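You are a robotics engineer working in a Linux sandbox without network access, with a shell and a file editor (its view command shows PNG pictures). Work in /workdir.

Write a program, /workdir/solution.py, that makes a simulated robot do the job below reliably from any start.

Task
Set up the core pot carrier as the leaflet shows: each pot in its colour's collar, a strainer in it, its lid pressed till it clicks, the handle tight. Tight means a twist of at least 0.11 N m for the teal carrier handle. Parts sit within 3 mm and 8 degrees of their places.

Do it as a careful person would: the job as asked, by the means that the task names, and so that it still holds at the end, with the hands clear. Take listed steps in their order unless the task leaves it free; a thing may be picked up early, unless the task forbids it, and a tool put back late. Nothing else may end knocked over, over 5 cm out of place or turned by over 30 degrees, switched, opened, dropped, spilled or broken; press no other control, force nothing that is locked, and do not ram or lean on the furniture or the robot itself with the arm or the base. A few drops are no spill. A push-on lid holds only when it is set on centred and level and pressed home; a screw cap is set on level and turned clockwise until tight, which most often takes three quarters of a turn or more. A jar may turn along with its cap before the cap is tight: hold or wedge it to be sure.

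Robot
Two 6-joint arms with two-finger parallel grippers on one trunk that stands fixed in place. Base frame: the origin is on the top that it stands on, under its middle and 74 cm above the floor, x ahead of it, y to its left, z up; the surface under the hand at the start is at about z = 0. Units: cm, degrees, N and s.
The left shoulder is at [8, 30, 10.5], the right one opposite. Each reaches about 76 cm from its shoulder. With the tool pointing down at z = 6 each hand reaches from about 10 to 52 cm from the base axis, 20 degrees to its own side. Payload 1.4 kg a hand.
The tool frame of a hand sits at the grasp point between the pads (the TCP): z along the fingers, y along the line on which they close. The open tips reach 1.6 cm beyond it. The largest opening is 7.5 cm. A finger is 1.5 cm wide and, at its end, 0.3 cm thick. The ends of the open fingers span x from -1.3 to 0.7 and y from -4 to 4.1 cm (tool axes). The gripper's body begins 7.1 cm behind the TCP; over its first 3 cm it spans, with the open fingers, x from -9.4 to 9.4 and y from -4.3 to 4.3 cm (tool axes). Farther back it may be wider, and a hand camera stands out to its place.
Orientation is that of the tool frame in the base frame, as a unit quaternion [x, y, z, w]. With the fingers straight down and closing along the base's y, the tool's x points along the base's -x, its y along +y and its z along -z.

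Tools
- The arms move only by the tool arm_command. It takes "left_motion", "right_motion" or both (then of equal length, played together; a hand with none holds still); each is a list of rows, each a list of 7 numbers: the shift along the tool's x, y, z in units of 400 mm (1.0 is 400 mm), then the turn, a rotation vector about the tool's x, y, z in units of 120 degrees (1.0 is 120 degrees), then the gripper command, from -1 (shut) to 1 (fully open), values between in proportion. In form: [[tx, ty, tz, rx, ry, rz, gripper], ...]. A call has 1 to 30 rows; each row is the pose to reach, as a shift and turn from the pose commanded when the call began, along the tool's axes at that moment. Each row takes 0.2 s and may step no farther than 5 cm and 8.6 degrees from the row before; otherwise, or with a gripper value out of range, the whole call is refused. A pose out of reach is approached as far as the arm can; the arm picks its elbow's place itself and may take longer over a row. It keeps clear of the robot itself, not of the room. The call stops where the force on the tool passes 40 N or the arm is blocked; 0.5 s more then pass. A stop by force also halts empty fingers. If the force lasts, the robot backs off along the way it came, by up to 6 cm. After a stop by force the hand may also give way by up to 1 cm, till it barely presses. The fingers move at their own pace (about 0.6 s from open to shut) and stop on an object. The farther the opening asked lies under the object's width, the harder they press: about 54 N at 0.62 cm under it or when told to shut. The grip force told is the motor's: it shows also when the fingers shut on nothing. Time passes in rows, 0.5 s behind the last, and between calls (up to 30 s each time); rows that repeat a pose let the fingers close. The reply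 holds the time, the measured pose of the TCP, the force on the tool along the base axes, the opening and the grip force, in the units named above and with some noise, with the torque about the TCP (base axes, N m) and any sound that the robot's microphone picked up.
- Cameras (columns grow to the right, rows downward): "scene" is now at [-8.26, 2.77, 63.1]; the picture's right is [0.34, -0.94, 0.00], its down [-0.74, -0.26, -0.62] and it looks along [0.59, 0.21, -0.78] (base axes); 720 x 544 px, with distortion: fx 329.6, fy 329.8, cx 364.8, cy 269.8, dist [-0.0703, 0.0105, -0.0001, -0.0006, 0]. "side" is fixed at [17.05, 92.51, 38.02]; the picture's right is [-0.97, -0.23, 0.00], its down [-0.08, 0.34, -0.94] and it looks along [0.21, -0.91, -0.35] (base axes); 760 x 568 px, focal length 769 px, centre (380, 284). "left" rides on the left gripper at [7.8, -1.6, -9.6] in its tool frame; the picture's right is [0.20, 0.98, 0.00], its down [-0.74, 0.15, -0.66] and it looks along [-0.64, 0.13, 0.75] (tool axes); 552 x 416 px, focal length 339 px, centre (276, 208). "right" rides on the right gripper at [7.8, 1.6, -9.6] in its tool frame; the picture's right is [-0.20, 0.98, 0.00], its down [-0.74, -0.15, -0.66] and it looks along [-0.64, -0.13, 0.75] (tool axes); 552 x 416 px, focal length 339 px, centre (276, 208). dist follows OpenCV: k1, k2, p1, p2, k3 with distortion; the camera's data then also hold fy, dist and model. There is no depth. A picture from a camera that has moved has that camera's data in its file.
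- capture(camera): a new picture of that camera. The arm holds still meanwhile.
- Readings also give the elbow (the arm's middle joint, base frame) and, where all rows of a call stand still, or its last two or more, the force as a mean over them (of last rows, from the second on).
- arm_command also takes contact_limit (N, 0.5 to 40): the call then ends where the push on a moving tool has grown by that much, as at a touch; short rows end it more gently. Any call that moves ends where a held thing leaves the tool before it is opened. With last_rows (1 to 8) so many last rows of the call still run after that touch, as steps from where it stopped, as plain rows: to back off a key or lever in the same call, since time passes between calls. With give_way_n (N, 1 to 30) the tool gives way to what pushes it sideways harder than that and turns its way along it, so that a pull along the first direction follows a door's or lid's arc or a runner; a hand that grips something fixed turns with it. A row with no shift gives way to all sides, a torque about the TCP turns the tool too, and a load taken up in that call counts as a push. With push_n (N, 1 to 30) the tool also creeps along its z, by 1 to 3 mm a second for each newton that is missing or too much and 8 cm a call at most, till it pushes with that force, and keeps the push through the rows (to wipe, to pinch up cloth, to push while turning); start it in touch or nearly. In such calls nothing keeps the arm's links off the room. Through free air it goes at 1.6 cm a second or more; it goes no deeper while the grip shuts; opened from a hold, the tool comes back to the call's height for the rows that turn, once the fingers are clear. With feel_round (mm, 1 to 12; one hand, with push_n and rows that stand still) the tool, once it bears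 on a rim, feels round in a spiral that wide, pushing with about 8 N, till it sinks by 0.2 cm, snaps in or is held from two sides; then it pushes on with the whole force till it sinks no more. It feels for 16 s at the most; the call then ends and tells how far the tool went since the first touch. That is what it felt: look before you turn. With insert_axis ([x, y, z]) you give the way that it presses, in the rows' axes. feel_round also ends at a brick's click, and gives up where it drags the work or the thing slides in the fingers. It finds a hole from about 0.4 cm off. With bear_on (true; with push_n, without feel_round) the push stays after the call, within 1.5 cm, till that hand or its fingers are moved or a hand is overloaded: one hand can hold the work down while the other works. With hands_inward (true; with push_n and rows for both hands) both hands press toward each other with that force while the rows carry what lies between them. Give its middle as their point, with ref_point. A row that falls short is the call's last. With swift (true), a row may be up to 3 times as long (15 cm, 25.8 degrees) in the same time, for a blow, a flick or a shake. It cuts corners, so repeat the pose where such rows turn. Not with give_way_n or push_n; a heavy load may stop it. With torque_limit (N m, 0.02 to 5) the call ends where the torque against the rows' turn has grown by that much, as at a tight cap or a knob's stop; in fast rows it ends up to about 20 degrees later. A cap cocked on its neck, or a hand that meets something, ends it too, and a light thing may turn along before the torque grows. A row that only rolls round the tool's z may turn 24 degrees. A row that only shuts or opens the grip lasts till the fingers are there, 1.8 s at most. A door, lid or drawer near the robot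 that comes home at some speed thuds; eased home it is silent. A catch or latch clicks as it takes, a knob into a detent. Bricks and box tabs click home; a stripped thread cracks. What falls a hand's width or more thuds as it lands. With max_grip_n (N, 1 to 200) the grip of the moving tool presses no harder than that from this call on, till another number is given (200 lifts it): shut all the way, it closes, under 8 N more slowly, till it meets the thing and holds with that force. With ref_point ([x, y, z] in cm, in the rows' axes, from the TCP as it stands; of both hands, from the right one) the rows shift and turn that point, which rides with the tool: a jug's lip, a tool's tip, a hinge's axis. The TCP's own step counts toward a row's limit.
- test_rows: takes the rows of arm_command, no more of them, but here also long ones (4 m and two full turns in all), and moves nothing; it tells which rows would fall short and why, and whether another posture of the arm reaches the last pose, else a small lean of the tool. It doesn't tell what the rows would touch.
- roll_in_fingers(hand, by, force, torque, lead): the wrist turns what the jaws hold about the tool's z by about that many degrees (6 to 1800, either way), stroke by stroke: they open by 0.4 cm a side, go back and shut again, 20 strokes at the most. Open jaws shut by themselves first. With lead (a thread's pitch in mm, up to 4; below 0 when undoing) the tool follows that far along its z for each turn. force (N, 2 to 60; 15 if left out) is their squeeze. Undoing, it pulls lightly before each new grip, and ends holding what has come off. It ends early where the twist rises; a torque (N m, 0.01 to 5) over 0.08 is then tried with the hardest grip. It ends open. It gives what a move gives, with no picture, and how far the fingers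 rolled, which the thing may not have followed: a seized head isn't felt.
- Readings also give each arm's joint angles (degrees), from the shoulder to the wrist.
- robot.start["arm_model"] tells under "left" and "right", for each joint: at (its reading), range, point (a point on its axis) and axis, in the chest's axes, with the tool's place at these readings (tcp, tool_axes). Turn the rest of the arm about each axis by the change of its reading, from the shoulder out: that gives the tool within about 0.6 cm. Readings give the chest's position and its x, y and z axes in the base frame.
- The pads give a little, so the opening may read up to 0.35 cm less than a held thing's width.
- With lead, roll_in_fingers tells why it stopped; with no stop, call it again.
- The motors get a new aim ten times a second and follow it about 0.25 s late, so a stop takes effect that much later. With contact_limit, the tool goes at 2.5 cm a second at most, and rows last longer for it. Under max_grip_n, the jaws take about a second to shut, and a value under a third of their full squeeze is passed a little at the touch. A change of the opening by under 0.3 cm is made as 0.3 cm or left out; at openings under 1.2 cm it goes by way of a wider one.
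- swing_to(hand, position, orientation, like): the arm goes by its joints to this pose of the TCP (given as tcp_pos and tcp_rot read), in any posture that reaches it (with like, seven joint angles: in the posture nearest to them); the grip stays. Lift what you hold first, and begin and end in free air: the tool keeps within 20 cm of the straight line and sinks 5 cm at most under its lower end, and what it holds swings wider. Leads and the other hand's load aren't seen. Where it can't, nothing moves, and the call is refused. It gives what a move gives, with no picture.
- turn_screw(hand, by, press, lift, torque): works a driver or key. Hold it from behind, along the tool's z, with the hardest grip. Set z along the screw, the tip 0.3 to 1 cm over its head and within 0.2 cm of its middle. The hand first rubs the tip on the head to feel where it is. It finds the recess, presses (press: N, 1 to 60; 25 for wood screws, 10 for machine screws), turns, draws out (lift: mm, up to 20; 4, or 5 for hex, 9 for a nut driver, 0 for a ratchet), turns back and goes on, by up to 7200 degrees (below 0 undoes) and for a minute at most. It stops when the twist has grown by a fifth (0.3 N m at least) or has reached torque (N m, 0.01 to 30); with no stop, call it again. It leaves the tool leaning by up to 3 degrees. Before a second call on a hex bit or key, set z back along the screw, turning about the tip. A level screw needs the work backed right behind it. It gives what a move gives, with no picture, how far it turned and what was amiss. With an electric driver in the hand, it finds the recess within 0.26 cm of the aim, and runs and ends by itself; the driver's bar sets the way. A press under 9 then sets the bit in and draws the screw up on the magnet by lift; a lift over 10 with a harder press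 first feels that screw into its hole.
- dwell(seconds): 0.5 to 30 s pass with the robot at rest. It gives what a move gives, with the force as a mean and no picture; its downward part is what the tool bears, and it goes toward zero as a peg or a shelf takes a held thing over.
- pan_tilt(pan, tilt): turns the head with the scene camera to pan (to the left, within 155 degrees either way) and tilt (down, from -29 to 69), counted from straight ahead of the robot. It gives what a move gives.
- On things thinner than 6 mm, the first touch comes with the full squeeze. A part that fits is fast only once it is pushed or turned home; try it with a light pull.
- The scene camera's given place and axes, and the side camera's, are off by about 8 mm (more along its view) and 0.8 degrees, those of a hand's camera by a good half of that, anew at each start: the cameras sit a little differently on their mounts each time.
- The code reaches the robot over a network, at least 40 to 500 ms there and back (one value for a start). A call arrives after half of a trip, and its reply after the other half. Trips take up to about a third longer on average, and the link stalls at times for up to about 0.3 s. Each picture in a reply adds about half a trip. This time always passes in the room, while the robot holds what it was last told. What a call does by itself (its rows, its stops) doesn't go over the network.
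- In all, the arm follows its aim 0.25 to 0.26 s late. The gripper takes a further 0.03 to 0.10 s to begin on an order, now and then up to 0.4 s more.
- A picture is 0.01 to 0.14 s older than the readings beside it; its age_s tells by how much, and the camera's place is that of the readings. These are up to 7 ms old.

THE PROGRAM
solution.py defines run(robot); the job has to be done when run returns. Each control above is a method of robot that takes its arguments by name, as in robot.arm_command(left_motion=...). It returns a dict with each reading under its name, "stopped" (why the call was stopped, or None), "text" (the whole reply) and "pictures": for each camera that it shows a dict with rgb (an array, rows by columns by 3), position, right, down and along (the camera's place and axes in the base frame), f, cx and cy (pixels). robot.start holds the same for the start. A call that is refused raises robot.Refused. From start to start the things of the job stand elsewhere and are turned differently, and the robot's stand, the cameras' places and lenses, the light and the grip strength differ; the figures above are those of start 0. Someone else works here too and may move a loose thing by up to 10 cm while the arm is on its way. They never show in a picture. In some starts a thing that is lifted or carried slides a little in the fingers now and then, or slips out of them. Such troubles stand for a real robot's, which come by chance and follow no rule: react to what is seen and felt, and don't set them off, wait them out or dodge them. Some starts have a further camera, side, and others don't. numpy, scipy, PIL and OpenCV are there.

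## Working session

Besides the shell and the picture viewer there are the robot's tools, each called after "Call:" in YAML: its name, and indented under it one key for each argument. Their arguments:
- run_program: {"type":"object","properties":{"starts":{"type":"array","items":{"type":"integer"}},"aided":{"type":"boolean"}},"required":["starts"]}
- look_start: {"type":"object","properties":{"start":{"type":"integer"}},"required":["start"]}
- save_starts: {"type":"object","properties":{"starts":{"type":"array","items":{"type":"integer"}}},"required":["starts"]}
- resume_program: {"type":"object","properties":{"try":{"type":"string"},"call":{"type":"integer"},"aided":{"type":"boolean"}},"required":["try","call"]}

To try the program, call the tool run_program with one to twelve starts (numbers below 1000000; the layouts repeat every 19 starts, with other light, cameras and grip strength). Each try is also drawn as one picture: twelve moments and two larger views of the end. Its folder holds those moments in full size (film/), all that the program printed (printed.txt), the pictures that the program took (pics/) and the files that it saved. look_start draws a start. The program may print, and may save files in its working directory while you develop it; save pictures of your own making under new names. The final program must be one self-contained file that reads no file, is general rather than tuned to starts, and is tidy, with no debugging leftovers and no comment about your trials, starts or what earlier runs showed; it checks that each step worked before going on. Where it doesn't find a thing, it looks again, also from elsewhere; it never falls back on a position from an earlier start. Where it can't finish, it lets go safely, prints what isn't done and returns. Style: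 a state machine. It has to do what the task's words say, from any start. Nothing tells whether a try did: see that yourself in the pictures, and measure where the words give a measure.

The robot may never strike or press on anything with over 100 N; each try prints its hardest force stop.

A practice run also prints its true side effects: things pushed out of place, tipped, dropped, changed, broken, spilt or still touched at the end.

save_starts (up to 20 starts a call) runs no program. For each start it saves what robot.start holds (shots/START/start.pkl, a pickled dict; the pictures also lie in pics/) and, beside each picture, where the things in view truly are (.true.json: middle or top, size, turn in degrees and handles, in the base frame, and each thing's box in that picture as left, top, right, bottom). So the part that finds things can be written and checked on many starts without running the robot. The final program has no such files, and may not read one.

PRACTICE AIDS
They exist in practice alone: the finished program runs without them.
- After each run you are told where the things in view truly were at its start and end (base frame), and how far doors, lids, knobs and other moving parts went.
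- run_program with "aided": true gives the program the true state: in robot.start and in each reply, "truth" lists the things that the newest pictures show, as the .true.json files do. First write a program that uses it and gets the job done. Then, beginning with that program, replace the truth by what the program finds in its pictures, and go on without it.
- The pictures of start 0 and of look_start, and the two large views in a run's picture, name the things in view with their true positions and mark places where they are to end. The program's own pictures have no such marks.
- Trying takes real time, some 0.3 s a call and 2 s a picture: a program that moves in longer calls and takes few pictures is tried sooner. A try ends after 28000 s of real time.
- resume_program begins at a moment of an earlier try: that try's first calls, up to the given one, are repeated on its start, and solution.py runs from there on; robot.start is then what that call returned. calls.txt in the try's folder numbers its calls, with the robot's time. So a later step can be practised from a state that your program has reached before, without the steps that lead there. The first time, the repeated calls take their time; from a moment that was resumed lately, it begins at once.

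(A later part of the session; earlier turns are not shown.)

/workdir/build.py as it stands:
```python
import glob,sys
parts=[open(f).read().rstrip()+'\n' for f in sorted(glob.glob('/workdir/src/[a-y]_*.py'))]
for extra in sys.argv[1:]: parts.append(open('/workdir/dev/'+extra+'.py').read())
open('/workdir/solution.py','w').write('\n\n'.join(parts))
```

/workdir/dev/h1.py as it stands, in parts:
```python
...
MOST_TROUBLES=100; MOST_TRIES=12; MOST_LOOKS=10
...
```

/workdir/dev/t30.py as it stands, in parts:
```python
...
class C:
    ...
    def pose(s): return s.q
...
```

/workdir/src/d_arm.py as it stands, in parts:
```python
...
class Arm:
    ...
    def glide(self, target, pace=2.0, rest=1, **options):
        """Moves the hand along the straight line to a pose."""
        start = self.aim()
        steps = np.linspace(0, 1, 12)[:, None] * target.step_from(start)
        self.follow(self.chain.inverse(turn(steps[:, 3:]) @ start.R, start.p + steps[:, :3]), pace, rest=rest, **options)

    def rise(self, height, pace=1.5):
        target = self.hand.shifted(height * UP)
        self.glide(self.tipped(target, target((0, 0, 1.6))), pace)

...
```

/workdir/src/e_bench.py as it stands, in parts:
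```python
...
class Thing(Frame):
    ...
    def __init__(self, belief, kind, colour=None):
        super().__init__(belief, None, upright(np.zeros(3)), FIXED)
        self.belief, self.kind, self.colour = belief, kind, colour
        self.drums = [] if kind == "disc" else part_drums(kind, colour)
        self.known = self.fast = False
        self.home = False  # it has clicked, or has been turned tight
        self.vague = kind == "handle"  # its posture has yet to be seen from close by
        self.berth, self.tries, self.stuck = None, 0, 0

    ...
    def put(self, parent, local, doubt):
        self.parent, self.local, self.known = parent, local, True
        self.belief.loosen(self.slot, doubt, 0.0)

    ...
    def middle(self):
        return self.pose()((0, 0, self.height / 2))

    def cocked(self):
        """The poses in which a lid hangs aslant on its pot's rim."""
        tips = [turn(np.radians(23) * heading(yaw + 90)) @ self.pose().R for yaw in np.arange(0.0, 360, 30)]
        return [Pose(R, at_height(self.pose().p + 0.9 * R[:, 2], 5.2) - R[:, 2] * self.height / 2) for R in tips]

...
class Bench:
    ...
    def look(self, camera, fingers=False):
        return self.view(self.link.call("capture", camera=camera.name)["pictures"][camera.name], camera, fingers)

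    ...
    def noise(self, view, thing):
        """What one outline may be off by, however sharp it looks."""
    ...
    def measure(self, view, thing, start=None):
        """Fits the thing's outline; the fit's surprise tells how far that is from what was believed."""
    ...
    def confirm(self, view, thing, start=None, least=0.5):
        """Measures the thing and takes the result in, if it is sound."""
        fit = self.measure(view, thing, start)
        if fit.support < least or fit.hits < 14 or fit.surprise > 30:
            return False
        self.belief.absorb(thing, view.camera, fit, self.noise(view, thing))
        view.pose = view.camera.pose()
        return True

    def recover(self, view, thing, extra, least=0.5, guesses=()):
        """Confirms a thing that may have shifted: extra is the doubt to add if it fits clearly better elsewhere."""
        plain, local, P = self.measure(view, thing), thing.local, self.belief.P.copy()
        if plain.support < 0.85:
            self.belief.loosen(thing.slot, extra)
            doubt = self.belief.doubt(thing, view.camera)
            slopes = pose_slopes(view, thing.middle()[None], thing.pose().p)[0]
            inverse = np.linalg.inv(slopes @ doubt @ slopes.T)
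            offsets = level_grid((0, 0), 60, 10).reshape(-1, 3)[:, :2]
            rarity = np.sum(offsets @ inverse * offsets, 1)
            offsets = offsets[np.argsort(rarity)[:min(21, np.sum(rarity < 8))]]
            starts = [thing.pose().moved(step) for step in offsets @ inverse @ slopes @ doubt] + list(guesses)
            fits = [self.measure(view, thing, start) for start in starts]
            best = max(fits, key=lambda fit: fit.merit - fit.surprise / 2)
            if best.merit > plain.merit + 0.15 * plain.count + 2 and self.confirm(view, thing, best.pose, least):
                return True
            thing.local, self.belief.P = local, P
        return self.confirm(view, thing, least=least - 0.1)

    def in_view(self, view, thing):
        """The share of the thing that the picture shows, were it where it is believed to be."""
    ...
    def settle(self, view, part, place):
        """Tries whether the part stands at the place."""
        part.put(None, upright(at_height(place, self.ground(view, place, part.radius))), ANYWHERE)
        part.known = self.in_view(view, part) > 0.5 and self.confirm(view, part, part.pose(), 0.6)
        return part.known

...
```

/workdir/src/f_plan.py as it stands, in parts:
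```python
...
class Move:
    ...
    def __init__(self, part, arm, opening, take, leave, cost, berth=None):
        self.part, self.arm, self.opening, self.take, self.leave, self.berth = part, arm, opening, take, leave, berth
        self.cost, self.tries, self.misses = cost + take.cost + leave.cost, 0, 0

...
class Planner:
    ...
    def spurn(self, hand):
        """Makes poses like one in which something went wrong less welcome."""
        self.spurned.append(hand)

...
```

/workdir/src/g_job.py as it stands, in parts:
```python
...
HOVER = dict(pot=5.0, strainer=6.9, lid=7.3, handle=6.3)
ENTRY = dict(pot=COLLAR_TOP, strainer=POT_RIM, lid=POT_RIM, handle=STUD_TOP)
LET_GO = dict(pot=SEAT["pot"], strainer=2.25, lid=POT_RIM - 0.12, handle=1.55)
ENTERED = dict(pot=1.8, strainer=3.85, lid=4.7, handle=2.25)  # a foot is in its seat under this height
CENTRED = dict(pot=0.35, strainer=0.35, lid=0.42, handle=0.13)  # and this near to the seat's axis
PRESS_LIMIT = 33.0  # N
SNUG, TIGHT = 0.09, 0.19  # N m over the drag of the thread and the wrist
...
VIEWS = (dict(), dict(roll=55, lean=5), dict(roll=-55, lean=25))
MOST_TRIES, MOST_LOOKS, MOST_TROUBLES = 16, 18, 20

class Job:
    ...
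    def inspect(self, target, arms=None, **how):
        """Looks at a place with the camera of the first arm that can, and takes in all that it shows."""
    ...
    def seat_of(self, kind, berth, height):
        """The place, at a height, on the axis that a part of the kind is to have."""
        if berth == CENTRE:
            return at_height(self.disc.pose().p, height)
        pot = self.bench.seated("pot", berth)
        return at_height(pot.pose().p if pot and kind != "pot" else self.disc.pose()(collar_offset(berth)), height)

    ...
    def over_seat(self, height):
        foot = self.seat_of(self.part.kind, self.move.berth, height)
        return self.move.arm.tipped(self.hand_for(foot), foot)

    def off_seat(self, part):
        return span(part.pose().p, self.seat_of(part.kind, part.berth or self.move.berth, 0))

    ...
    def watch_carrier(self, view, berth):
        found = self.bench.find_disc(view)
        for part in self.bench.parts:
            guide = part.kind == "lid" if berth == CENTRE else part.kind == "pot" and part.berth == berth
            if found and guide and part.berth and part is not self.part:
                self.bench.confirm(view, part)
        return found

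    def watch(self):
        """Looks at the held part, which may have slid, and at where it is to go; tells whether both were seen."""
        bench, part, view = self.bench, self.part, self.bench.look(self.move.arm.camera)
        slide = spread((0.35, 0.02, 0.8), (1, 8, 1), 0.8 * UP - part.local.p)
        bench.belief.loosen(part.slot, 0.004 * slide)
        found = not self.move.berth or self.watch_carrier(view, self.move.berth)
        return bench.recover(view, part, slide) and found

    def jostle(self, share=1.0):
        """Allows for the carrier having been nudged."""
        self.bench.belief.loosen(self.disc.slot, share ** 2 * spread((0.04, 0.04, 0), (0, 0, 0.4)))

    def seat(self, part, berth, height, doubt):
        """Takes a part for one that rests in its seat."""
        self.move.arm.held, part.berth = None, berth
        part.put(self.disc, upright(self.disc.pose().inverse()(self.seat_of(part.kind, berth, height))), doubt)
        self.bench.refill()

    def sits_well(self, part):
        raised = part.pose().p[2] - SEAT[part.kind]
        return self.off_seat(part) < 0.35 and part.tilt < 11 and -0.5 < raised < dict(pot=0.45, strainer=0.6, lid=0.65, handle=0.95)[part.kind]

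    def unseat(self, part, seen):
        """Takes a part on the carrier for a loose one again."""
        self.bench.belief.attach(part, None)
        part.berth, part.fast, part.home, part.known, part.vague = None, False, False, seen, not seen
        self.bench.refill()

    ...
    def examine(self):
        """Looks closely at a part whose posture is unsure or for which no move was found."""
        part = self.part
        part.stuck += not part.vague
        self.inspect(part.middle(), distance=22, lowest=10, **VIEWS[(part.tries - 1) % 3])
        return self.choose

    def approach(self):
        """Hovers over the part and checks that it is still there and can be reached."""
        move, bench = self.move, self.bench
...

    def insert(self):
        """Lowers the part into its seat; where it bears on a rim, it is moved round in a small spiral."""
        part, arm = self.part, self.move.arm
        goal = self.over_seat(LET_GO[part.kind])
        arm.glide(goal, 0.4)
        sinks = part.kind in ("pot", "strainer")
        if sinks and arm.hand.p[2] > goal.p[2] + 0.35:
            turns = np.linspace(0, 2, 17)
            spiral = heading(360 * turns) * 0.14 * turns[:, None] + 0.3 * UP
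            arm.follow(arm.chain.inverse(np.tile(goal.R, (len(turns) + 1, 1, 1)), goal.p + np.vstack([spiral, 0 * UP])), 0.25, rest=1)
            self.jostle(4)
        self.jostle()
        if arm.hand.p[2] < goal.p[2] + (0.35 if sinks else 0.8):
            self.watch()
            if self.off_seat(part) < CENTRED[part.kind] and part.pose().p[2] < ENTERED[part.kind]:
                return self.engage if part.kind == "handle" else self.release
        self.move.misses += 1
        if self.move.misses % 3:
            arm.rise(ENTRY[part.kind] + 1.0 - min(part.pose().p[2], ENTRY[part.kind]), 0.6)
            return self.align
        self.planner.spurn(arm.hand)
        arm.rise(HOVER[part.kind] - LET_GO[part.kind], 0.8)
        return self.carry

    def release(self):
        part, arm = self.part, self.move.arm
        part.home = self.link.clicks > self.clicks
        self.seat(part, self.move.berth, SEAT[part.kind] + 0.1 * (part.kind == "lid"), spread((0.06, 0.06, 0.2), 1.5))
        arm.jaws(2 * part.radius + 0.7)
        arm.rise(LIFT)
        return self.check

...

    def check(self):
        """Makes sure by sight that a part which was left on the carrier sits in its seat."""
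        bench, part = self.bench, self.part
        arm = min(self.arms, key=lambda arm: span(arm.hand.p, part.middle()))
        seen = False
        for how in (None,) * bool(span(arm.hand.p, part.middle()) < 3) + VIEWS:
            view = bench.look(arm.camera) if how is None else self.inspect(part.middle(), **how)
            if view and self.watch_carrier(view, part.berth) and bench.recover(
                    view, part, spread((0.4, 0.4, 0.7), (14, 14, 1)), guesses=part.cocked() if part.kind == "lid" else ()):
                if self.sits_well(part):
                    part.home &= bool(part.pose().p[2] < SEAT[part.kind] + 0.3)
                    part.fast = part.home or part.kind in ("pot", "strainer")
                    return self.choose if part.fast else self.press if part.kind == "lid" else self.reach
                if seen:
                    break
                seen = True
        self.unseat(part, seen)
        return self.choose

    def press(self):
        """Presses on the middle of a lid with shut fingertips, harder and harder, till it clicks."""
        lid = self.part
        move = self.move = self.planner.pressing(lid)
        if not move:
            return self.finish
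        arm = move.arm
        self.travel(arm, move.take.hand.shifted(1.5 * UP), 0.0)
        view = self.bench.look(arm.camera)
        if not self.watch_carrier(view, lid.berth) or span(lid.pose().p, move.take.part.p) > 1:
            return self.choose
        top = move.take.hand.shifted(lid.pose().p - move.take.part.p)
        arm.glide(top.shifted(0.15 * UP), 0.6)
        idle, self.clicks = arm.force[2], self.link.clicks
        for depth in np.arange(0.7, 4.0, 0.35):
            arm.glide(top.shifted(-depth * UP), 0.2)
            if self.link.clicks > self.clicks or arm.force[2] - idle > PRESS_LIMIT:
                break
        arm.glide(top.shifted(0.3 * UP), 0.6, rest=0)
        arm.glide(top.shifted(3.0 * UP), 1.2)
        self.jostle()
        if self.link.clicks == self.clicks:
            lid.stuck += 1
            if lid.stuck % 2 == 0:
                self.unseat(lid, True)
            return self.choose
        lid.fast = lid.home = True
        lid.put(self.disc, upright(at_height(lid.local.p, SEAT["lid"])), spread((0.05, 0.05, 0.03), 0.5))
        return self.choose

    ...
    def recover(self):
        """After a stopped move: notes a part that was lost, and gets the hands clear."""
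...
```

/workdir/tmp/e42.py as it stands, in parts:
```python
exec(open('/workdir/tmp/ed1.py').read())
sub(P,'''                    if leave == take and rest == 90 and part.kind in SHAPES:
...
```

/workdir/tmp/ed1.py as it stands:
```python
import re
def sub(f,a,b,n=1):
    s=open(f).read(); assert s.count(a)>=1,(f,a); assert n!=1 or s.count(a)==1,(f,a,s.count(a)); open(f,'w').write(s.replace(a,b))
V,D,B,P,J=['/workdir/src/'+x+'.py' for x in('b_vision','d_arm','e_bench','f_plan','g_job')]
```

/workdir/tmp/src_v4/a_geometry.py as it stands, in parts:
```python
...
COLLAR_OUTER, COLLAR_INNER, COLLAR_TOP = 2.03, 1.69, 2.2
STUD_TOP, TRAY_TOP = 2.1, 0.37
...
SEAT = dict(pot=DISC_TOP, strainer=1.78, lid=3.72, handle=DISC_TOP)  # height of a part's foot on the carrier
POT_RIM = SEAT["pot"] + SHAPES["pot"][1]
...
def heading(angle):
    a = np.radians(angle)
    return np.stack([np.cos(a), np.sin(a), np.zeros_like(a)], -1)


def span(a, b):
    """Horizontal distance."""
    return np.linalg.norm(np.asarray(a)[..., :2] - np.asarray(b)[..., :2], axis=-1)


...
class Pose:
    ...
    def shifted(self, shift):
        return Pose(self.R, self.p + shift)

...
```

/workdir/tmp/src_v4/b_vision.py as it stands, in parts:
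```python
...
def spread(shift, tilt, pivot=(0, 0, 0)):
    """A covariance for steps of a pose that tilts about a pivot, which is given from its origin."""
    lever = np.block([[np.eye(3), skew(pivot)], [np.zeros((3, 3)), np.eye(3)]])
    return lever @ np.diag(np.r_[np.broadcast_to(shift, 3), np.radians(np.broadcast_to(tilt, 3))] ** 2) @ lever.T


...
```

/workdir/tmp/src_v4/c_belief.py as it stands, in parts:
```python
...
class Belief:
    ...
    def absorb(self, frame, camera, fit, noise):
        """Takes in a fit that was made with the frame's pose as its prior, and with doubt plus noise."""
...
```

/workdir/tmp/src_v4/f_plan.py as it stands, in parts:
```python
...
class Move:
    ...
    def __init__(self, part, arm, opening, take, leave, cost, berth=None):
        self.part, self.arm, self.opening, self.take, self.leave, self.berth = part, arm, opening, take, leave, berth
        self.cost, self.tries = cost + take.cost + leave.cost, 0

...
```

```bash
cd /workdir && awk '/^CHECK t709/,/^APPROACH/' runs/019_start1/notes.txt | cut -c1-200 | head -60
```

```text
CHECK t709 purple lid
  #476 pic 175 right
TRUTH e blue pot lid [33.2, -12.7, 5.2] tilt 20 pic 175
      ok  disc sup 0.99/101 chi 0 step [ 0.01 -0.    0.02] [ 0. -0.  0.] at [ 30.45 -17.42   0.01] tilt 0.0
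      BAD purple pot sup 0.00/0 chi 0 step [0. 0. 0.] [0. 0. 0.] at [ 33.19 -12.55   1.34] tilt 0.0 loc [2.74 4.87 1.33]
      ok  purple lid sup 0.72/77 chi 1 step [-0.02  0.1   0.05] [ 0.1 -0.6  0. ] at [ 33.17 -12.51   3.95] tilt 0.5 loc [2.72 4.91 3.94]
PRESS t709 purple lid
  #477 t710.4 arm r n2 [ 33.04 -12.94   8.73] F [-0.9 -0.1 -1.3] Tz -0.01 w 3.2 g 0.1   
  #478 pic 176 right
      ok  disc sup 0.99/104 chi 2 step [ 0.03 -0.09 -0.01] [-0.   0.  -0.2] at [ 30.47 -17.45   0.01] tilt 0.0
      BAD purple pot sup 0.00/3 chi 0 step [0. 0. 0.] [0. 0. 0.] at [ 33.21 -12.57   1.34] tilt 0.0 loc [2.74 4.87 1.33]
  #479 t712.1 arm r n4 [ 33.71 -12.83   7.95] F [3.6 2.3 4.7] Tz 0.07 w 0.0 g 5.8   
  #480 t714.0 arm r n6 [ 33.74 -12.79   7.88] F [3.  1.9 8.2] Tz 0.03 w 0.0 g 5.7   
  #481 t715.2 arm r n3 [ 33.73 -12.72   7.84] F [ 0.6  0.  10.7] Tz 0.02 w 0.0 g 5.9   
  #482 t716.5 arm r n3 [ 33.81 -12.81   7.84] F [ 0.6  0.4 12.9] Tz -0.02 w 0.0 g 5.6   
  #483 t717.8 arm r n3 [ 33.88 -12.68   7.82] F [ 0.7 -1.1 13.7] Tz 0.01 w 0.0 g 6.1   
  #484 t719.0 arm r n3 [ 35.14 -12.23   7.32] F [ 1.5 -0.3  9.7] Tz -0.04 w 0.0 g 5.8   
  #485 t720.3 arm r n3 [ 35.77 -12.16   6.04] F [1.9 0.1 4.2] Tz -0.05 w 0.0 g 5.8   
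  #486 t721.6 arm r n3 [ 35.81 -12.15   5.98] F [ 0.5 -0.7  5.5] Tz 0.0 w 0.0 g 5.4   
  #487 t725.8 arm r n18 [ 35.89 -12.25   4.93] F [ 4.7 -0.7  4.2] Tz -0.01 w 0.0 g 5.7   
  #488 t727.1 arm r n3 [ 35.9  -12.25   4.89] F [ 3.5 -1.   5.1] Tz 0.02 w 0.0 g 5.4   
  #489 t728.3 arm r n3 [ 35.92 -12.25   4.84] F [ 3.5 -1.1  6.4] Tz -0.01 w 0.0 g 5.6   
  #490 t730.4 arm r n7 [ 34.09 -12.92   7.67] F [ 2.2 -0.1  0.3] Tz -0.05 w 0.0 g 6.2   
  #491 t731.9 arm r n4 [ 32.54 -13.2    9.78] F [-0.2 -0.2 -1. ] Tz 0.01 w 0.0 g 5.6   
CHOOSE t732 purple lid
CHECK t732 purple lid
  #492 pic 177 right
TRUTH  core strainer [32.8, -12.5, 3.8] tilt 25 pic 177
TRUTH urple core pot [33.1, -12.5, 3.3] tilt 25 pic 177
TRUTH e blue pot lid [33.1, -18.3, 3.1] tilt 90 pic 177
      ok  disc sup 0.94/108 chi 4 step [-0.12  0.08  0.01] [0.  0.1 0.6] at [ 30.42 -17.42   0.01] tilt 0.0
      BAD purple pot sup 0.00/3 chi 0 step [0. 0. 0.] [0. 0. 0.] at [ 33.12 -12.53   1.34] tilt 0.0 loc [2.74 4.87 1.33]
      BAD purple lid sup 0.23/68 chi 2 step [-0.06 -0.14 -0.78] [ 9.2 -5.4 -0. ] at [ 33.1  -12.49   3.95] tilt 0.5 loc [2.72 4.91 3.94]
      BAD purple lid sup 0.09/68 chi 0 step [-0.01 -0.02  0.03] [0. 0. 0.] at [ 33.1  -12.49   3.95] tilt 0.5 loc [2.72 4.91 3.94]
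  #493 t735.6 arm r n12 [ 26.06 -14.94  14.15] F [1.7 0.6 0.5] Tz -0.01 w 7.45 g 0.1   
  #494 pic 178 right
      ok  disc sup 0.85/270 chi 1 step [-0.02  0.06  0.01] [-0.   0.   0.2] at [ 30.42 -17.4    0.01] tilt 0.0
      ok  disc sup 0.84/270 chi 0 step [-0.01  0.    0.02] [-0.  0.  0.] at [ 30.43 -17.38   0.01] tilt 0.0
      BAD purple pot sup 0.00/5 chi 0 step [0. 0. 0.] [0. 0. 0.] at [ 33.13 -12.48   1.34] tilt 0.0 loc [2.74 4.87 1.33]
      ok  purple lid sup 0.52/67 chi 8 step [-0.82 -0.4  -1.32] [-0.8 -1.5 -0. ] at [ 32.39 -12.81   2.51] tilt 2.3 loc [2.   4.55 2.5 ]
  #495 t738.6 arm r n8 [ 25.5  -10.44  12.67] F [-1.5 -1.5 -1.4] Tz 0.01 w 7.45 g 0.0   
  #496 pic 179 right
      ok  disc sup 0.73/264 chi 4 step [0.05 0.06 0.01] [-0.  -0.   0.1] at [ 30.45 -17.35   0.01] tilt 0.0
      BAD purple pot sup 0.37/21 chi 0 step [ 0.04 -0.01 -0.04] [ 0.3 -0.1 -0. ] at [ 33.15 -12.45   1.34] tilt 0.0 loc [2.74 4.87 1.33]
      ok  purple lid sup 0.53/62 chi 4 step [ 0.    0.44 -0.62] [-4.3 19.4  0. ] at [ 32.41 -12.35   1.9 ] tilt 17.9 loc [2.   4.98 1.89]
CHOOSE t739 lid
APPROACH t739 lid right -> purple cost 4.1 take [ 31.  28. 105. 186.  -2.  14.] lean 6 leave [ 33.  11. 103. 174. -10. -56.]
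```

```bash
cd /workdir && cp -r src tmp/src_v5 && cat > tmp/e50.py <<'E'
exec(open('/workdir/tmp/ed1.py').read())
s=open(J).read()
a=s.index('    def insert(self):'); b=s.index('    def release(self):')
s=s[:a]+'''    def insert(self):
        """Lowers the part into its seat. Where it bears on a rim instead, it is lifted a little and aimed anew."""
        part, move, arm = self.part, self.move, self.move.arm
        aside, slack = np.zeros(3), move.tries - 1
        for peck in range(MOST_PECKS):
            arm.glide(self.over_seat(LET_GO[part.kind]).shifted(aside + 0.1 * bool(peck) * heading(137.5 * peck)), 0.4)
            self.jostle()
            if not self.watch() or self.off_seat(part) > 1.0:
                break
            foot = part.pose().p
            rim = foot[2] + part.radius * np.sin(np.radians(part.tilt))
            if self.off_seat(part) < CENTRED[part.kind] + 0.03 * slack and rim < ENTERED[part.kind] + 0.15 * slack:
                return self.engage if part.kind == "handle" else self.release
            aside += 0.7 * (self.seat_of(part.kind, move.berth, foot[2]) - foot)
            aside *= 0.4 / max(np.linalg.norm(aside), 0.4)
            arm.glide(self.over_seat(ENTRY[part.kind] + 0.3).shifted(aside), 0.6)
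        self.planner.spurn(arm.hand)
        arm.rise(max(HOVER[part.kind] - part.pose().p[2], 1.0), 0.8)
        return self.carry

'''+s[b:]
a=s.index('    def check(self):'); b=s.index('    def press(self):')
s=s[:a]+'''    def check(self):
        """Makes sure by sight that a part which was left on the carrier sits in its seat."""
        bench, part = self.bench, self.part
        arm = min(self.arms, key=lambda arm: span(arm.hand.p, part.middle()))
        well = amiss = 0
        for how in (None,) * bool(span(arm.hand.p, part.middle()) < 3) + VIEWS:
            view, believed = bench.look(arm.camera) if how is None else self.inspect(part.middle(), **how), part.local
            if not (view and self.watch_carrier(view, part.berth)):
                continue
            support = bench.recover(view, part, spread((0.4, 0.4, 0.7), (14, 14, 1)), guesses=part.cocked() if part.kind == "lid" else ())
            if support and self.sits_well(part):
                well += 1 + (support > PLAINLY[part.kind])
            elif support > 0.7 and part.pose().p[2] > SEAT[part.kind] - 0.5:
                well, amiss = 0, amiss + 1
            else:
                part.put(self.disc, believed, spread((0.1, 0.1, 0.2), 2))
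            if well >= 2:
                part.home &= bool(part.pose().p[2] < SEAT[part.kind] + 0.3)
                part.fast = part.home or part.kind in ("pot", "strainer")
                return self.choose if part.fast else self.press if part.kind == "lid" else self.reach
            if amiss >= 2:
                break
        self.unseat(part, amiss + well > 0)
        return self.choose

'''+s[b:]
open(J,'w').write(s)
sub(J,'''            if self.link.clicks > self.clicks or arm.force[2] - idle > PRESS_LIMIT:
                break
''','''            askew = arm.hand.p[2] - top.p[2] + lid.pose().p[2] > SEAT["lid"] + 0.68 + 0.1 * lid.stuck or span(arm.hand.p, top.p) > 0.6
            if self.link.clicks > self.clicks or arm.force[2] - idle > PRESS_LIMIT or askew:
                break
''')
sub(J,'''        part.stuck += not part.vague
        self.inspect(part.middle(), distance=22, lowest=10, **VIEWS[(part.tries - 1) % 3])
''','''        part.stuck += not part.vague
        part.unseen += 1
        self.inspect(part.middle(), distance=22, lowest=10, **VIEWS[(part.tries - 1) % 3])
        if part.unseen >= len(VIEWS):
            part.known, part.vague, self.looks = False, True, 0
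''')
sub(J,'ENTRY = dict(pot=COLLAR_TOP, strainer=POT_RIM, lid=POT_RIM, handle=STUD_TOP)','ENTRY = dict(pot=COLLAR_TOP, strainer=POT_RIM, lid=POT_RIM + 0.25, handle=STUD_TOP)')
sub(J,'lid=POT_RIM - 0.12, handle=1.55)','lid=4.1, handle=1.55)')
sub(J,'ENTERED = dict(pot=1.8, strainer=3.85, lid=4.7, handle=2.25)','ENTERED = dict(pot=1.85, strainer=3.85, lid=4.37, handle=2.25)')
sub(J,'PRESS_LIMIT = 33.0  # N','PLAINLY = dict(pot=0.65, strainer=0.65, lid=0.83, handle=0.65)  # the share of an outline with which one look is enough\nPRESS_LIMIT = 33.0  # N')
sub(J,'MOST_TRIES, MOST_LOOKS, MOST_TROUBLES = 16, 18, 20','MOST_PECKS, MOST_TRIES, MOST_LOOKS, MOST_TROUBLES = 7, 16, 18, 20')
sub(P,'self.cost, self.tries, self.misses = cost + take.cost + leave.cost, 0, 0','self.cost, self.tries = cost + take.cost + leave.cost, 0')
sub(B,'self.berth, self.tries, self.stuck = None, 0, 0','self.berth, self.tries, self.stuck, self.unseen = None, 0, 0, 0')
sub(B,'''        """Measures the thing and takes the result in, if it is sound."""
        fit = self.measure(view, thing, start)
        if fit.support < least or fit.hits < 14 or fit.surprise > 30:
            return False
        self.belief.absorb(thing, view.camera, fit, self.noise(view, thing))
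        view.pose = view.camera.pose()
        return True
''','''        """Measures the thing and takes the result in, if it is sound. Gives the fit's support then, else 0."""
        fit = self.measure(view, thing, start)
        if fit.support < least or fit.hits < 14 or fit.surprise > 30:
            return 0.0
        self.belief.absorb(thing, view.camera, fit, self.noise(view, thing))
        view.pose, thing.unseen = view.camera.pose(), 0
        return fit.support
''')
sub(B,'''            if best.merit > plain.merit + 0.15 * plain.count + 2 and self.confirm(view, thing, best.pose, least):
                return True
''','''            support = best.merit > plain.merit + 0.15 * plain.count + 2 and self.confirm(view, thing, best.pose, least)
            if support:
                return support
''')
sub(B,'part.known = self.in_view(view, part) > 0.5 and self.confirm(view, part, part.pose(), 0.6)','part.known = bool(self.in_view(view, part) > 0.5 and self.confirm(view, part, part.pose(), 0.6))')
E
python tmp/e50.py && python dev/t32.py 019_start3 019_start5 015_start0 | head -30; cat dev/t32.py | head -30; python dev/ins.py handle 019_start3 019_start5 019_start1 015_start0 | cut -c1-150 | head -40
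```

```text
_start3 sup 0.93 z 3.82 t0.3 w 2.4 | tip-top 0.36 F4 | 0.23 F8 | slide 0.16 0.16 | snap F11
_start3 sup 0.96 z 3.78 t0.2 w 0.72 | tip-top 0.40 F2 | 0.22 F8 | slide 0.09 0.12 | snap F12
_start3 sup 0.97 z 3.90 t0.2 w 0.0 | tip-top 0.32 F1 | 0.21 F11 | slide 0.07 0.09 | snap F14
_start3 sup 0.91 z 3.82 t0.1 w 2.06 | tip-top 0.39 F2 | 0.24 F9 | slide 0.09 0.10 | snap F11
_start3 sup 0.99 z 3.88 t0.1 w 0.03 | tip-top 0.35 F4 | 0.23 F12 | slide 0.04 0.19 | snap F19
_start3 sup 0.97 z 3.82 t0.1 w 1.76 | tip-top 0.42 F4 | 0.31 F10 | slide 0.08 0.14 | snap F21
_start5 sup 0.89 z 3.89 t0.4 w 2.98 | tip-top 0.27 F3 | 0.19 F9 | slide 0.08 0.09 | snap F20
_start5 sup 0.90 z 3.98 t0.4 w 0.06 | tip-top 1.33 F0 | 0.17 F3 | slide 0.11 0.11 | snap F10
_start5 sup 0.95 z 3.82 t0.2 w 1.79 | tip-top 0.35 F4 | 0.25 F9 | slide 0.11 0.11 | snap F16
_start5 sup 0.88 z 3.90 t0.2 w 3.01 | tip-top 0.27 F4 | 0.18 F10 | slide 0.04 0.06 | snap F12
_start5 sup 0.94 z 3.94 t0.5 w 0.0 | tip-top 0.22 F3 | 0.13 F9 | slide 0.13 0.13 | snap F15
_start0 sup 0.92 z 3.86 t0.7 w 2.98 | tip-top 0.36 F2 | 0.28 F7 | slide 0.06 0.09 | snap F13
_start0 sup 0.90 z 3.82 t0.4 w 1.2 | tip-top 0.37 F3 | 0.29 F7 | slide 0.09 0.11 | snap F13
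_start0 sup 0.87 z 3.89 t0.5 w 0.0 | tip-top 0.33 F4 | 0.27 F8 | slide 0.02 0.04 | snap F12
_start0 sup 0.95 z 3.82 t0.2 w 1.78 | tip-top 0.36 F5 | 0.28 F9 | slide 0.09 0.09 | snap F16
_start0 sup 0.95 z 3.90 t0.5 w 1.15 | tip-top 0.34 F5 | 0.27 F8 | slide 0.11 0.11 | snap F15
_start0 sup 0.93 z 3.94 t0.9 w 0.0 | tip-top 0.31 F2 | 0.22 F9 | slide 0.08 0.13 | snap F17
import re,sys,numpy as np
num=lambda s:np.array([float(x) for x in s.split()])
for run in sys.argv[1:]:
    T=re.split(r'\n(?=[A-Z]{4,})',open(f'/workdir/runs/{run}/notes.txt').read()); sup=None
    for t in T:
        m=re.findall(r'ok  \w+ lid sup ([\d.]+)/(\d+).*at \[(.*?)\] tilt ([\d.]+)',t)
        if m: sup=m[-1]
        if t.startswith('PRESS'):
            c=[(num(a),num(f),w,'snap' in r) for a,f,w,r in re.findall(r'arm . n\d+ \[(.*?)\] F \[(.*?)\] Tz \S+ w (\S+)(.*)',t)]
            if len(c)<4: continue
            z=num(sup[2]); k=[i for i,x in enumerate(c) if x[3]]; k=k[0] if k else len(c)-3
            print(run[-7:],'sup',sup[0],'z %.2f t%s'%(z[2],sup[3]),'w',c[0][2],'| tip-top %.2f F%.0f | %.2f F%.0f | slide %.2f %.2f | %s F%.0f'%(c[1][0][2]-1.57-z[2]-1.74,c[1][1][2],c[2][0][2]-1.57-z[2]-1.74,c[2][1][2],np.linalg.norm((c[2][0]-c[1][0])[:2]),max(np.linalg.norm((x[0]-c[1][0])[:2]) for x in c[2:k+1]),'snap' if c[k][3] else 'NONE',max(x[1][2] for x in c)))
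start3 t1022 z2.35 tilt0.2 m[0.13,-0.15] -> F3(n4) z1.99 tilt0.2 m[0.32,-0.04] F-1(n3) ALI
start3 t1032 z2.34 tilt0.3 m[0.03,0.03] -> F5(n3) z1.99 tilt0.1 m[0.25,0.,] F-1(n4) ALI
start3 t1047 z2.42 tilt0.2 m[0.25,-0.03] -> F3(n4) z2.03 tilt0.5 m[0.42,0.19] F-2(n7) CAR
start3 t1066 z2.42 tilt0.2 m[0.1,-0.02] -> F6(n4) z2.02 tilt0.2 m[0.34,0.09] F-1(n4) ALI
start3 t1081 z2.33 tilt0.2 m[0.09,-0.1,] -> F4(n3) z2.02 tilt0.3 m[0.29,0.05] F-2(n4) ALI
start3 t1096 z2.38 tilt0.2 m[0.14,-0.04] -> F5(n4) z1.98 tilt0.1 m[0.21,-0.14] F-1(n8) CAR
start3 t1113 z2.36 tilt0.3 m[-0.02,-0.,] -> F4(n4) z1.93 tilt0.2 m[0.23,-0.06] F-2(n4) ALI
start3 t1129 z2.36 tilt0.1 m[0.06,-0.07] -> F4(n4) z1.82 tilt0.3 m[0.02,0.05] ENG
start5 t1018 z2.44 tilt0.3 m[-0.11,0.01] -> F8(n4) z1.94 tilt0.1 m[-0.33,-0.12] F-1(n4) ALI
start5 t1034 z2.48 tilt0.6 m[-0.01,0.06] -> F6(n4) z1.98 tilt0.3 m[-0.26,-0.14] F-1(n4) ALI
start5 t1051 z2.45 tilt0.3 m[-0.19,-0.05] -> F6(n4) z1.98 tilt0.5 m[-0.43,-0.16] F-1(n8) CAR
start5 t1070 z2.42 tilt0.1 m[-0.04,0.03] -> F5(n4) z1.97 tilt0.2 m[-0.24,-0.1,] F-1(n4) ALI
start5 t1086 z2.42 tilt0.1 m[-0.04,0.,] -> F4(n4) z1.87 tilt0.6 m[0.01,0.02] ENG
start0 t750 z2.40 tilt0.2 m[-0.01,0.02] -> F1(n4) z1.71 tilt0.1 m[0.07,0.07] REL
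```

```bash
cd /workdir && python - <<'E'
exec(open('/workdir/tmp/ed1.py').read())
sub(J,'aside + 0.1 * bool(peck) * heading(137.5 * peck)','aside + 0.035 * peck * heading(137.5 * peck)')
E
python build.py z_debug && python -c "import solution" && cat dev/brief.sh
```

```text
#!/bin/bash
# states in brief
grep -E "^[A-Z]|REFUSED|cpu|snap|click|thud|crack|stop|Error" $1/notes.txt | awk '{ if ($1 ~ /^(GRASP|CARRY|ALIGN|INSERT|RELEASE|CHECK|SEIZE|SCREW|REGRIP|CALIBRATE|PRESS)$/) printf "%s ", tolower(substr($1,1,3)); else if ($1=="CHOOSE") printf ""; else if ($0 ~ /snap/) printf "SNAP%s ", $1; else if ($1=="APPROACH") {sub(/ take .*/,""); printf "\n%s | ", $0} else printf "%s | ", substr($0,1,'${2:-125}') }' | sed 's/\(scr reg sei \)\+/strokes /g; s/APPROACH //'; echo
```

Call:
run_program:
  starts: [1,4,6,7]
  aided: true

```text
start 1: the program ran to its end; ended at 1071 s after 765 calls; force stops 0; side effects: none; picture: runs/020_start1/film.png
truly, at the start (base frame, cm): carrier disc middle [30.6, -17.3, 1.1], turned -90.0 degrees; red core pot middle [37.8, -41.0, 1.9], turned -90.0 degrees; white core strainer middle [44.5, -41.0, 2.2], turned -90.0 degrees; orange core pot middle [37.7, 16.4, 1.9], turned -84.0 degrees; white core strainer middle [44.4, 17.2, 2.2], turned -84.0 degrees; yellow core pot middle [39.2, 2.9, 1.9], turned -84.0 degrees; white core strainer middle [45.9, 3.6, 2.2], turned -84.0 degrees; green core pot middle [37.8, -47.8, 1.9], turned -90.0 degrees; white core strainer middle [44.5, -47.8, 2.2], turned -90.0 degrees; blue core pot middle [37.8, -34.2, 1.9], turned -90.0 degrees; white core strainer middle [44.5, -34.2, 2.2], turned -90.0 degrees; purple core pot middle [38.5, 9.7, 1.9], turned -84.0 degrees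; white core strainer middle [45.1, 10.4, 2.2], turned -84.0 degrees; pale blue pot lid middle [31.1, -41.0, 1.3], turned -90.0 degrees; pale blue pot lid middle [31.1, 15.7, 1.3], turned -84.0 degrees; pale blue pot lid middle [32.6, 2.2, 1.3], turned -84.0 degrees
truly, at the end (base frame, cm): carrier disc middle [30.4, -17.4, 1.1], turned -88.0 degrees; red core pot middle [36.0, -17.2, 2.8], turned -57.0 degrees; white core strainer middle [33.1, -12.4, 3.5], turned -41.0 degrees; orange core pot middle [33.5, -22.1, 2.8], turned 159.0 degrees; white core strainer middle [24.9, -17.6, 3.5], turned -140.0 degrees; yellow core pot middle [27.9, -22.4, 2.8], turned -74.0 degrees; white core strainer middle [27.6, -12.7, 3.5], turned -93.0 degrees; green core pot middle [24.9, -17.6, 2.8], turned -48.0 degrees; white core strainer middle [33.5, -22.1, 3.5], turned -22.0 degrees; blue core pot middle [27.5, -12.7, 2.8], turned -36.0 degrees; white core strainer middle [36.1, -17.3, 3.5], turned -57.0 degrees; purple core pot middle [33.1, -12.4, 2.8], turned -101.0 degrees; white core strainer middle [27.9, -22.4, 3.5], turned -152.0 degrees; pale blue pot lid middle [33.1, -12.4, 4.7], turned -60.0 degrees; pale blue pot lid middle [24.9, -17.6, 4.7], turned -163.0 degrees; pale blue pot lid middle [27.5, -12.7, 4.7], turned -57.0 degrees

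start 4: the program ran to its end; ended at 1181 s after 690 calls; force stops 0; side effects: none; picture: runs/020_start4/film.png
truly, at the start (base frame, cm): carrier disc middle [27.3, -19.8, 1.1], turned -73.0 degrees; red core pot middle [32.8, -46.0, 1.9], turned -90.0 degrees; white core strainer middle [39.5, -46.0, 2.2], turned -90.0 degrees; orange core pot middle [32.8, 10.6, 1.9], turned -93.0 degrees; white core strainer middle [39.5, 10.2, 2.2], turned -93.0 degrees; yellow core pot middle [32.1, -3.0, 1.9], turned -93.0 degrees; white core strainer middle [38.8, -3.4, 2.2], turned -93.0 degrees; green core pot middle [32.8, -52.8, 1.9], turned -90.0 degrees; white core strainer middle [39.5, -52.8, 2.2], turned -90.0 degrees; blue core pot middle [32.8, -39.2, 1.9], turned -90.0 degrees; white core strainer middle [39.5, -39.2, 2.2], turned -90.0 degrees; purple core pot middle [32.4, 3.8, 1.9], turned -93.0 degrees; white core strainer middle [39.1, 3.4, 2.2], turned -93.0 degrees; pale blue pot lid middle [26.1, -46.0, 1.3], turned -90.0 degrees; pale blue pot lid middle [26.1, 10.9, 1.3], turned -93.0 degrees; pale blue pot lid middle [25.4, -2.7, 1.3], turned -93.0 degrees
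truly, at the end (base frame, cm): carrier disc middle [27.5, -19.9, 1.1], turned -68.0 degrees; red core pot middle [32.7, -17.9, 2.8], turned -13.0 degrees; white core strainer middle [28.2, -14.4, 3.5], turned -86.0 degrees; orange core pot middle [31.9, -23.4, 2.8], turned -129.0 degrees; white core strainer middle [22.3, -22.0, 3.5], turned -173.0 degrees; yellow core pot middle [26.7, -25.5, 2.8], turned -167.0 degrees; white core strainer middle [23.1, -16.4, 3.5], turned -30.0 degrees; green core pot middle [22.3, -22.0, 2.8], turned -115.0 degrees; white core strainer middle [32.0, -23.4, 3.5], turned -19.0 degrees; blue core pot middle [23.2, -16.4, 2.8], turned -36.0 degrees; white core strainer middle [32.7, -17.9, 3.5], turned -73.0 degrees; purple core pot middle [28.3, -14.3, 2.8], turned -158.0 degrees; white core strainer middle [26.8, -25.4, 3.5], turned -167.0 degrees; pale blue pot lid middle [28.3, -14.3, 4.7], turned -54.0 degrees; pale blue pot lid middle [22.3, -22.0, 4.7], turned -35.0 degrees; pale blue pot lid middle [23.2, -16.4, 4.7], turned -170.0 degrees

start 6: the program ran to its end; ended at 979 s after 655 calls; force stops 0; side effects: none; picture: runs/020_start6/film.png
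truly, at the start (base frame, cm): carrier disc middle [38.5, 13.7, 1.1], turned 131.0 degrees; red core pot middle [37.8, -11.0, 1.9], turned -90.0 degrees; white core strainer middle [44.5, -11.0, 2.2], turned -90.0 degrees; orange core pot middle [38.3, 46.1, 1.9], turned -85.0 degrees; white core strainer middle [45.0, 46.7, 2.2], turned -85.0 degrees; yellow core pot middle [39.5, 32.5, 1.9], turned -85.0 degrees; white core strainer middle [46.2, 33.1, 2.2], turned -85.0 degrees; green core pot middle [37.8, -17.8, 1.9], turned -90.0 degrees; white core strainer middle [44.5, -17.8, 2.2], turned -90.0 degrees; blue core pot middle [37.8, -4.2, 1.9], turned -90.0 degrees; white core strainer middle [44.5, -4.2, 2.2], turned -90.0 degrees; purple core pot middle [38.9, 39.3, 1.9], turned -85.0 degrees; white core strainer middle [45.6, 39.9, 2.2], turned -85.0 degrees; pale blue pot lid middle [31.1, -11.0, 1.3], turned -90.0 degrees; pale blue pot lid middle [31.6, 45.5, 1.3], turned -85.0 degrees; pale blue pot lid middle [32.8, 32.0, 1.3], turned -85.0 degrees
truly, at the end (base frame, cm): carrier disc middle [38.4, 13.6, 1.1], turned 129.0 degrees; red core pot middle [34.1, 10.0, 2.8], turned -92.0 degrees; white core strainer middle [37.5, 19.2, 3.5], turned 8.0 degrees; orange core pot middle [33.2, 15.6, 2.8], turned -132.0 degrees; white core strainer middle [42.9, 17.2, 3.5], turned -130.0 degrees; yellow core pot middle [37.6, 19.1, 2.8], turned -125.0 degrees; white core strainer middle [43.7, 11.7, 3.5], turned -125.0 degrees; green core pot middle [42.8, 17.2, 2.8], turned -11.0 degrees; white core strainer middle [33.3, 15.6, 3.5], turned -42.0 degrees; blue core pot middle [43.7, 11.6, 2.8], turned -72.0 degrees; white core strainer middle [34.1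, 10.0, 3.5], turned -90.0 degrees; purple core pot middle [39.4, 8.0, 2.8], turned -137.0 degrees; white core strainer middle [39.4, 8.1, 3.5], turned -136.0 degrees; pale blue pot lid middle [37.6, 19.1, 4.7], turned -81.0 degrees; pale blue pot lid middle [42.8, 17.2, 4.7], turned -175.0 degrees; pale blue pot lid middle [43.7, 11.6, 4.7], turned -126.0 degrees

start 7: the program ran to its end; ended at 1083 s after 711 calls; force stops 0; side effects: none; picture: runs/020_start7/film.png
truly, at the start (base frame, cm): carrier disc middle [31.4, -17.9, 1.1], turned -90.0 degrees; red core pot middle [37.8, -41.0, 1.9], turned -90.0 degrees; white core strainer middle [44.5, -41.0, 2.2], turned -90.0 degrees; orange core pot middle [37.1, 14.8, 1.9], turned -91.0 degrees; white core strainer middle [43.8, 14.7, 2.2], turned -91.0 degrees; yellow core pot middle [36.9, 1.2, 1.9], turned -91.0 degrees; white core strainer middle [43.6, 1.1, 2.2], turned -91.0 degrees; green core pot middle [37.8, -47.8, 1.9], turned -90.0 degrees; white core strainer middle [44.5, -47.8, 2.2], turned -90.0 degrees; blue core pot middle [37.8, -34.2, 1.9], turned -90.0 degrees; white core strainer middle [44.5, -34.2, 2.2], turned -90.0 degrees; purple core pot middle [37.0, 8.0, 1.9], turned -91.0 degrees; white core strainer middle [43.7, 7.9, 2.2], turned -91.0 degrees; pale blue pot lid middle [31.1, -41.0, 1.3], turned -90.0 degrees; pale blue pot lid middle [30.4, 14.9, 1.3], turned -91.0 degrees; pale blue pot lid middle [30.2, 1.3, 1.3], turned -91.0 degrees
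truly, at the end (base frame, cm): carrier disc middle [31.2, -17.9, 1.1], turned -89.0 degrees; red core pot middle [36.9, -17.7, 2.8], turned 1.0 degrees; white core strainer middle [34.0, -13.0, 3.5], turned -8.0 degrees; orange core pot middle [34.2, -22.7, 2.8], turned -160.0 degrees; white core strainer middle [25.6, -18.0, 3.5], turned -150.0 degrees; yellow core pot middle [28.6, -22.9, 2.8], turned -120.0 degrees; white core strainer middle [28.4, -13.1, 3.5], turned -107.0 degrees; green core pot middle [25.6, -18.0, 2.8], turned -47.0 degrees; white core strainer middle [34.2, -22.7, 3.5], turned -81.0 degrees; blue core pot middle [28.4, -13.1, 2.8], turned -37.0 degrees; white core strainer middle [36.9, -17.7, 3.5], turned 4.0 degrees; purple core pot middle [33.9, -13.0, 2.8], turned -69.0 degrees; white core strainer middle [28.5, -22.9, 3.5], turned -93.0 degrees; pale blue pot lid middle [33.9, -13.0, 4.7], turned -68.0 degrees; pale blue pot lid middle [25.6, -18.0, 4.7], turned -61.0 degrees; pale blue pot lid middle [28.4, -13.1, 4.7], turned -120.0 degrees
```

```bash
cd /workdir && for s in 1 4 6 7; do echo "== $s"; cat runs/020_start$s/printed.txt | head -5; bash dev/brief.sh runs/020_start$s 70 | cut -c1-330; done | head -120
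```

```text
== 1
SURVEY t0 None | cal cal cal cal cal cal 
t42 blue pot right -> blue cost 1.2 | gra car ali ins rel che 
t65 red pot right -> red cost 1.2 | gra car ali ins rel che 
t85 green pot right -> green cost 1.1 | gra car ali ins rel che 
t109 yellow pot right -> yellow cost 1.3 | 
t112 yellow pot right -> yellow cost 1.6 | gra car ali ins rel che 
t134 purple pot right -> purple cost 1.6 | gra car ali ins rel che 
t161 orange pot left -> [17. -2.  0.] cost 1.8 | gra SET_DOWN t175 orange pot | 
t185 orange pot right -> orange cost 1.1 | gra car ali ins rel che 
t215 strainer right -> red cost 0.8 | gra car ali ins rel che 
t237 strainer right -> purple cost 0.8 | gra car ali ins rel che 
t261 strainer right -> orange cost 0.8 | gra car ali ins rel che 
t284 strainer left -> blue cost 1.2 | gra car ali ins rel che 
t310 strainer left -> [16.6 -2.   0. ] cost 1.5 | gra SET_DOWN t320 strainer | 
t330 strainer right -> yellow cost 0.7 | gra car ali ins rel che 
t360 strainer left -> green cost 2.0 | gra car ali ins rel che 
t386 lid right -> red cost 1.0 | gra car ali ins car ali ins rel che 
t446 lid right -> red cost 1.5 | gra car ali ins car ali ins rel che 
t504 lid right -> red cost 1.8 | gra car ali ins rel che pre SNAP#433 
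t543 lid right -> purple cost 1.1 | gra car ali ins rel che pre SNAP#462 
t577 lid right -> orange cost 1.2 | gra car ali ins rel che pre SNAP#492 
t612 lid right -> blue cost 0.9 | gra car ali ins car ali ins rel che pre SNAP#549 
t672 lid right -> yellow cost 1.0 | gra car ali ins rel che pre SNAP#573 
t702 lid right -> green cost 1.6 | gra car ali ins car ali ins rel che pre SNAP#633 
t768 handle right -> [ 15.  -58.4   0. ] cost 3.6 | gra SET_DOWN t780 handle | 
t792 handle right -> centre cost 2.1 | gra car ali ins ENGAGE t825 handle | strokes scr   #755 t1053.0 arm r n25 [ 30.15 -17.27   8.6 ] F [-2.9 -0.8 -0.5] Tz  | TIGHTEN t1053 centre handle | reg che VERIFY t1061 centre handle | FINISH t1066 centre handle | END t1071 | 
== 4
SURVEY t0 None | cal cal cal cal cal cal 
t44 blue pot right -> blue cost 1.2 | gra car ali ins rel che 
t74 red pot right -> red cost 1.2 | gra car ali ins rel che 
t103 green pot right -> green cost 1.1 | gra car ali ins car ali ins car ali ins rel che 
t164 yellow pot right -> yellow cost 1.3 | gra car ali ins rel che 
t195 purple pot right -> purple cost 1.2 | gra car ali ins car ali ins rel che 
t239 orange pot right -> orange cost 1.3 | gra car ali ins rel che 
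t266 strainer right -> red cost 0.8 | gra car ali ins rel che 
t292 strainer right -> purple cost 0.9 | gra car ali ins rel che 
t318 strainer right -> orange cost 0.7 | gra car ali ins rel che 
t349 strainer right -> blue cost 1.0 | gra car ali ins rel che 
t379 strainer right -> yellow cost 0.9 | gra car ali ins rel che 
t406 strainer right -> green cost 1.8 | gra car ali ins rel che 
t436 lid right -> red cost 1.0 | gra car ali ins rel che pre SNAP#318 
t483 lid right -> purple cost 1.0 | gra car ali ins rel che pre SNAP#341 
t517 lid right -> orange cost 0.9 | gra car ali ins car ali ins rel che pre SNAP#399 
t597 lid right -> blue cost 1.2 | gra car ali ins rel che pre SNAP#435 
t653 lid right -> yellow cost 1.1 | gra car ali ins car ali ins rel che pre SNAP#512 
t757 lid right -> green cost 1.5 | gra car ali ins rel che pre SNAP#548 EXAMINE t815 handle | 
t819 handle right -> [  3.  -60.4   0. ] cost 3.6 | gra SET_DOWN t833 handle | 
t847 handle right -> centre cost 2.0 | gra car ali ins ENGAGE t890 handle | strokes scr   #672 t1145.6 arm r n25 [ 26.81 -20.81   8.64] F [-2.1  1.1 -1. ] Tz  | TIGHTEN t1146 centre handle | reg sei scr   #681 t1162.4 arm r n25 [ 27.47 -21.01   8.72] F [3.2 0.8 0.4] Tz -0. | TIGHTEN t1162 centre handle | reg che VERIFY t1170 cen
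== 6
SURVEY t0 None | cal cal cal cal cal cal 
t43 yellow pot left -> yellow cost 1.2 | gra car ali ins rel che 
t66 purple pot left -> purple cost 1.2 | gra car ali ins rel che 
t86 orange pot left -> orange cost 1.1 | gra car ali ins rel che 
t109 blue pot left -> blue cost 1.3 | gra car ali ins rel che 
t130 red pot right -> red cost 1.6 | gra car ali ins rel che 
t159 green pot right -> [18.2  2.8  0. ] cost 1.9 | gra SET_DOWN t170 green pot | 
t179 green pot left -> green cost 1.1 | gra car ali ins rel che 
t208 strainer left -> blue cost 0.9 | gra car ali ins rel che 
t231 strainer left -> purple cost 0.8 | gra car ali ins rel che 
t252 strainer left -> green cost 0.8 | gra car ali ins rel che 
t274 strainer right -> red cost 1.2 | gra car ali ins rel che 
t302 strainer right -> [18.2  2.8  0. ] cost 1.5 | gra SET_DOWN t312 strainer | 
t321 strainer left -> yellow cost 0.7 | gra car ali ins rel che 
t351 strainer right -> orange cost 2.6 | gra car ali ins rel che 
t379 lid left -> blue cost 1.0 | gra car ali ins rel che pre SNAP#317 
t424 lid left -> purple cost 1.1 | gra car ali ins rel che pre SNAP#351 
t466 lid left -> green cost 1.0 | gra car ali ins rel che pre SNAP#390 
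t514 lid left -> red cost 0.9 | gra car ali ins car ali ins rel che pre SNAP#451 
t579 lid left -> yellow cost 1.4 | gra car ali ins rel che pre SNAP#480 
t614 lid left -> orange cost 2.5 | gra car ali ins rel che pre SNAP#526 
t666 handle right -> [15.   1.6  0. ] cost 3.5 | gra SET_DOWN t679 handle | 
t690 handle left -> centre cost 2.0 | gra car ali ins ENGAGE t719 handle | strokes scr   #638 t948.7 arm l n25 [38.54 13.79  8.65] F [-0.6  0.6 -0.1] Tz -0.0 | TIGHTEN t949 centre handle | reg sei scr   #646 t962.6 arm l n24 [38.38 13.59  8.57] F [ 4.2 -1.3  1.9] Tz -0.1 | TIGHTEN t963 centre handle | reg che VERIFY t970 centre 
== 7
SURVEY t0 None | cal cal cal cal cal cal 
t43 blue pot right -> blue cost 1.2 | gra car ali ins rel che 
t70 red pot right -> red cost 1.2 | gra car ali ins car ali ins rel che 
t107 green pot right -> green cost 1.1 | gra car ali ins rel che 
t131 yellow pot right -> yellow cost 1.2 | gra car ali ins rel che 
t154 purple pot right -> purple cost 1.4 | gra car ali ins rel che 
t180 orange pot right -> orange cost 2.8 | gra car ali ins rel che 
t204 strainer right -> red cost 0.9 | gra car ali ins rel che 
t230 strainer right -> purple cost 0.8 | gra car ali ins rel che 
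t259 strainer right -> orange cost 0.8 | gra car ali ins rel che 
t285 strainer right -> blue cost 0.9 | gra car ali ins rel che 
t312 strainer right -> yellow cost 2.0 | gra car ali ins rel che 
t338 strainer left -> green cost 2.0 | gra car ali ins rel che 
t370 lid right -> red cost 1.0 | gra car ali ins car ali ins rel che 
t438 lid right -> red cost 1.4 | gra car ali ins rel che pre SNAP#370 
t498 lid right -> purple cost 1.1 | gra car ali ins rel che pre SNAP#397 
t532 lid right -> orange cost 1.1 | gra car ali ins car ali ins rel che pre SNAP#457 
t604 lid right -> blue cost 0.9 | gra car ali ins rel che pre SNAP#486 
t643 lid right -> yellow cost 0.9 | gra car ali ins car ali ins rel che pre SNAP#560 
t730 lid right -> green cost 1.4 | gra car ali ins rel che pre SNAP#589 EXAMINE t768 handle | 
t774 handle right -> [ 16.2 -58.8   0. ] cost 3.7 | gra SET_DOWN t786 handle | 
t798 handle right -> centre cost 2.0 | gra car ali ins ENGAGE t826 handle | strokes scr   #702 t1066.1 arm r n24 [ 31.29 -18.25   8.6 ] F [-2.   0.4  0.8] Tz  | TIGHTEN t1066 centre handle | reg che VERIFY t1073 centre handle | FINISH t1078 centre handle | END t1083 | 
```

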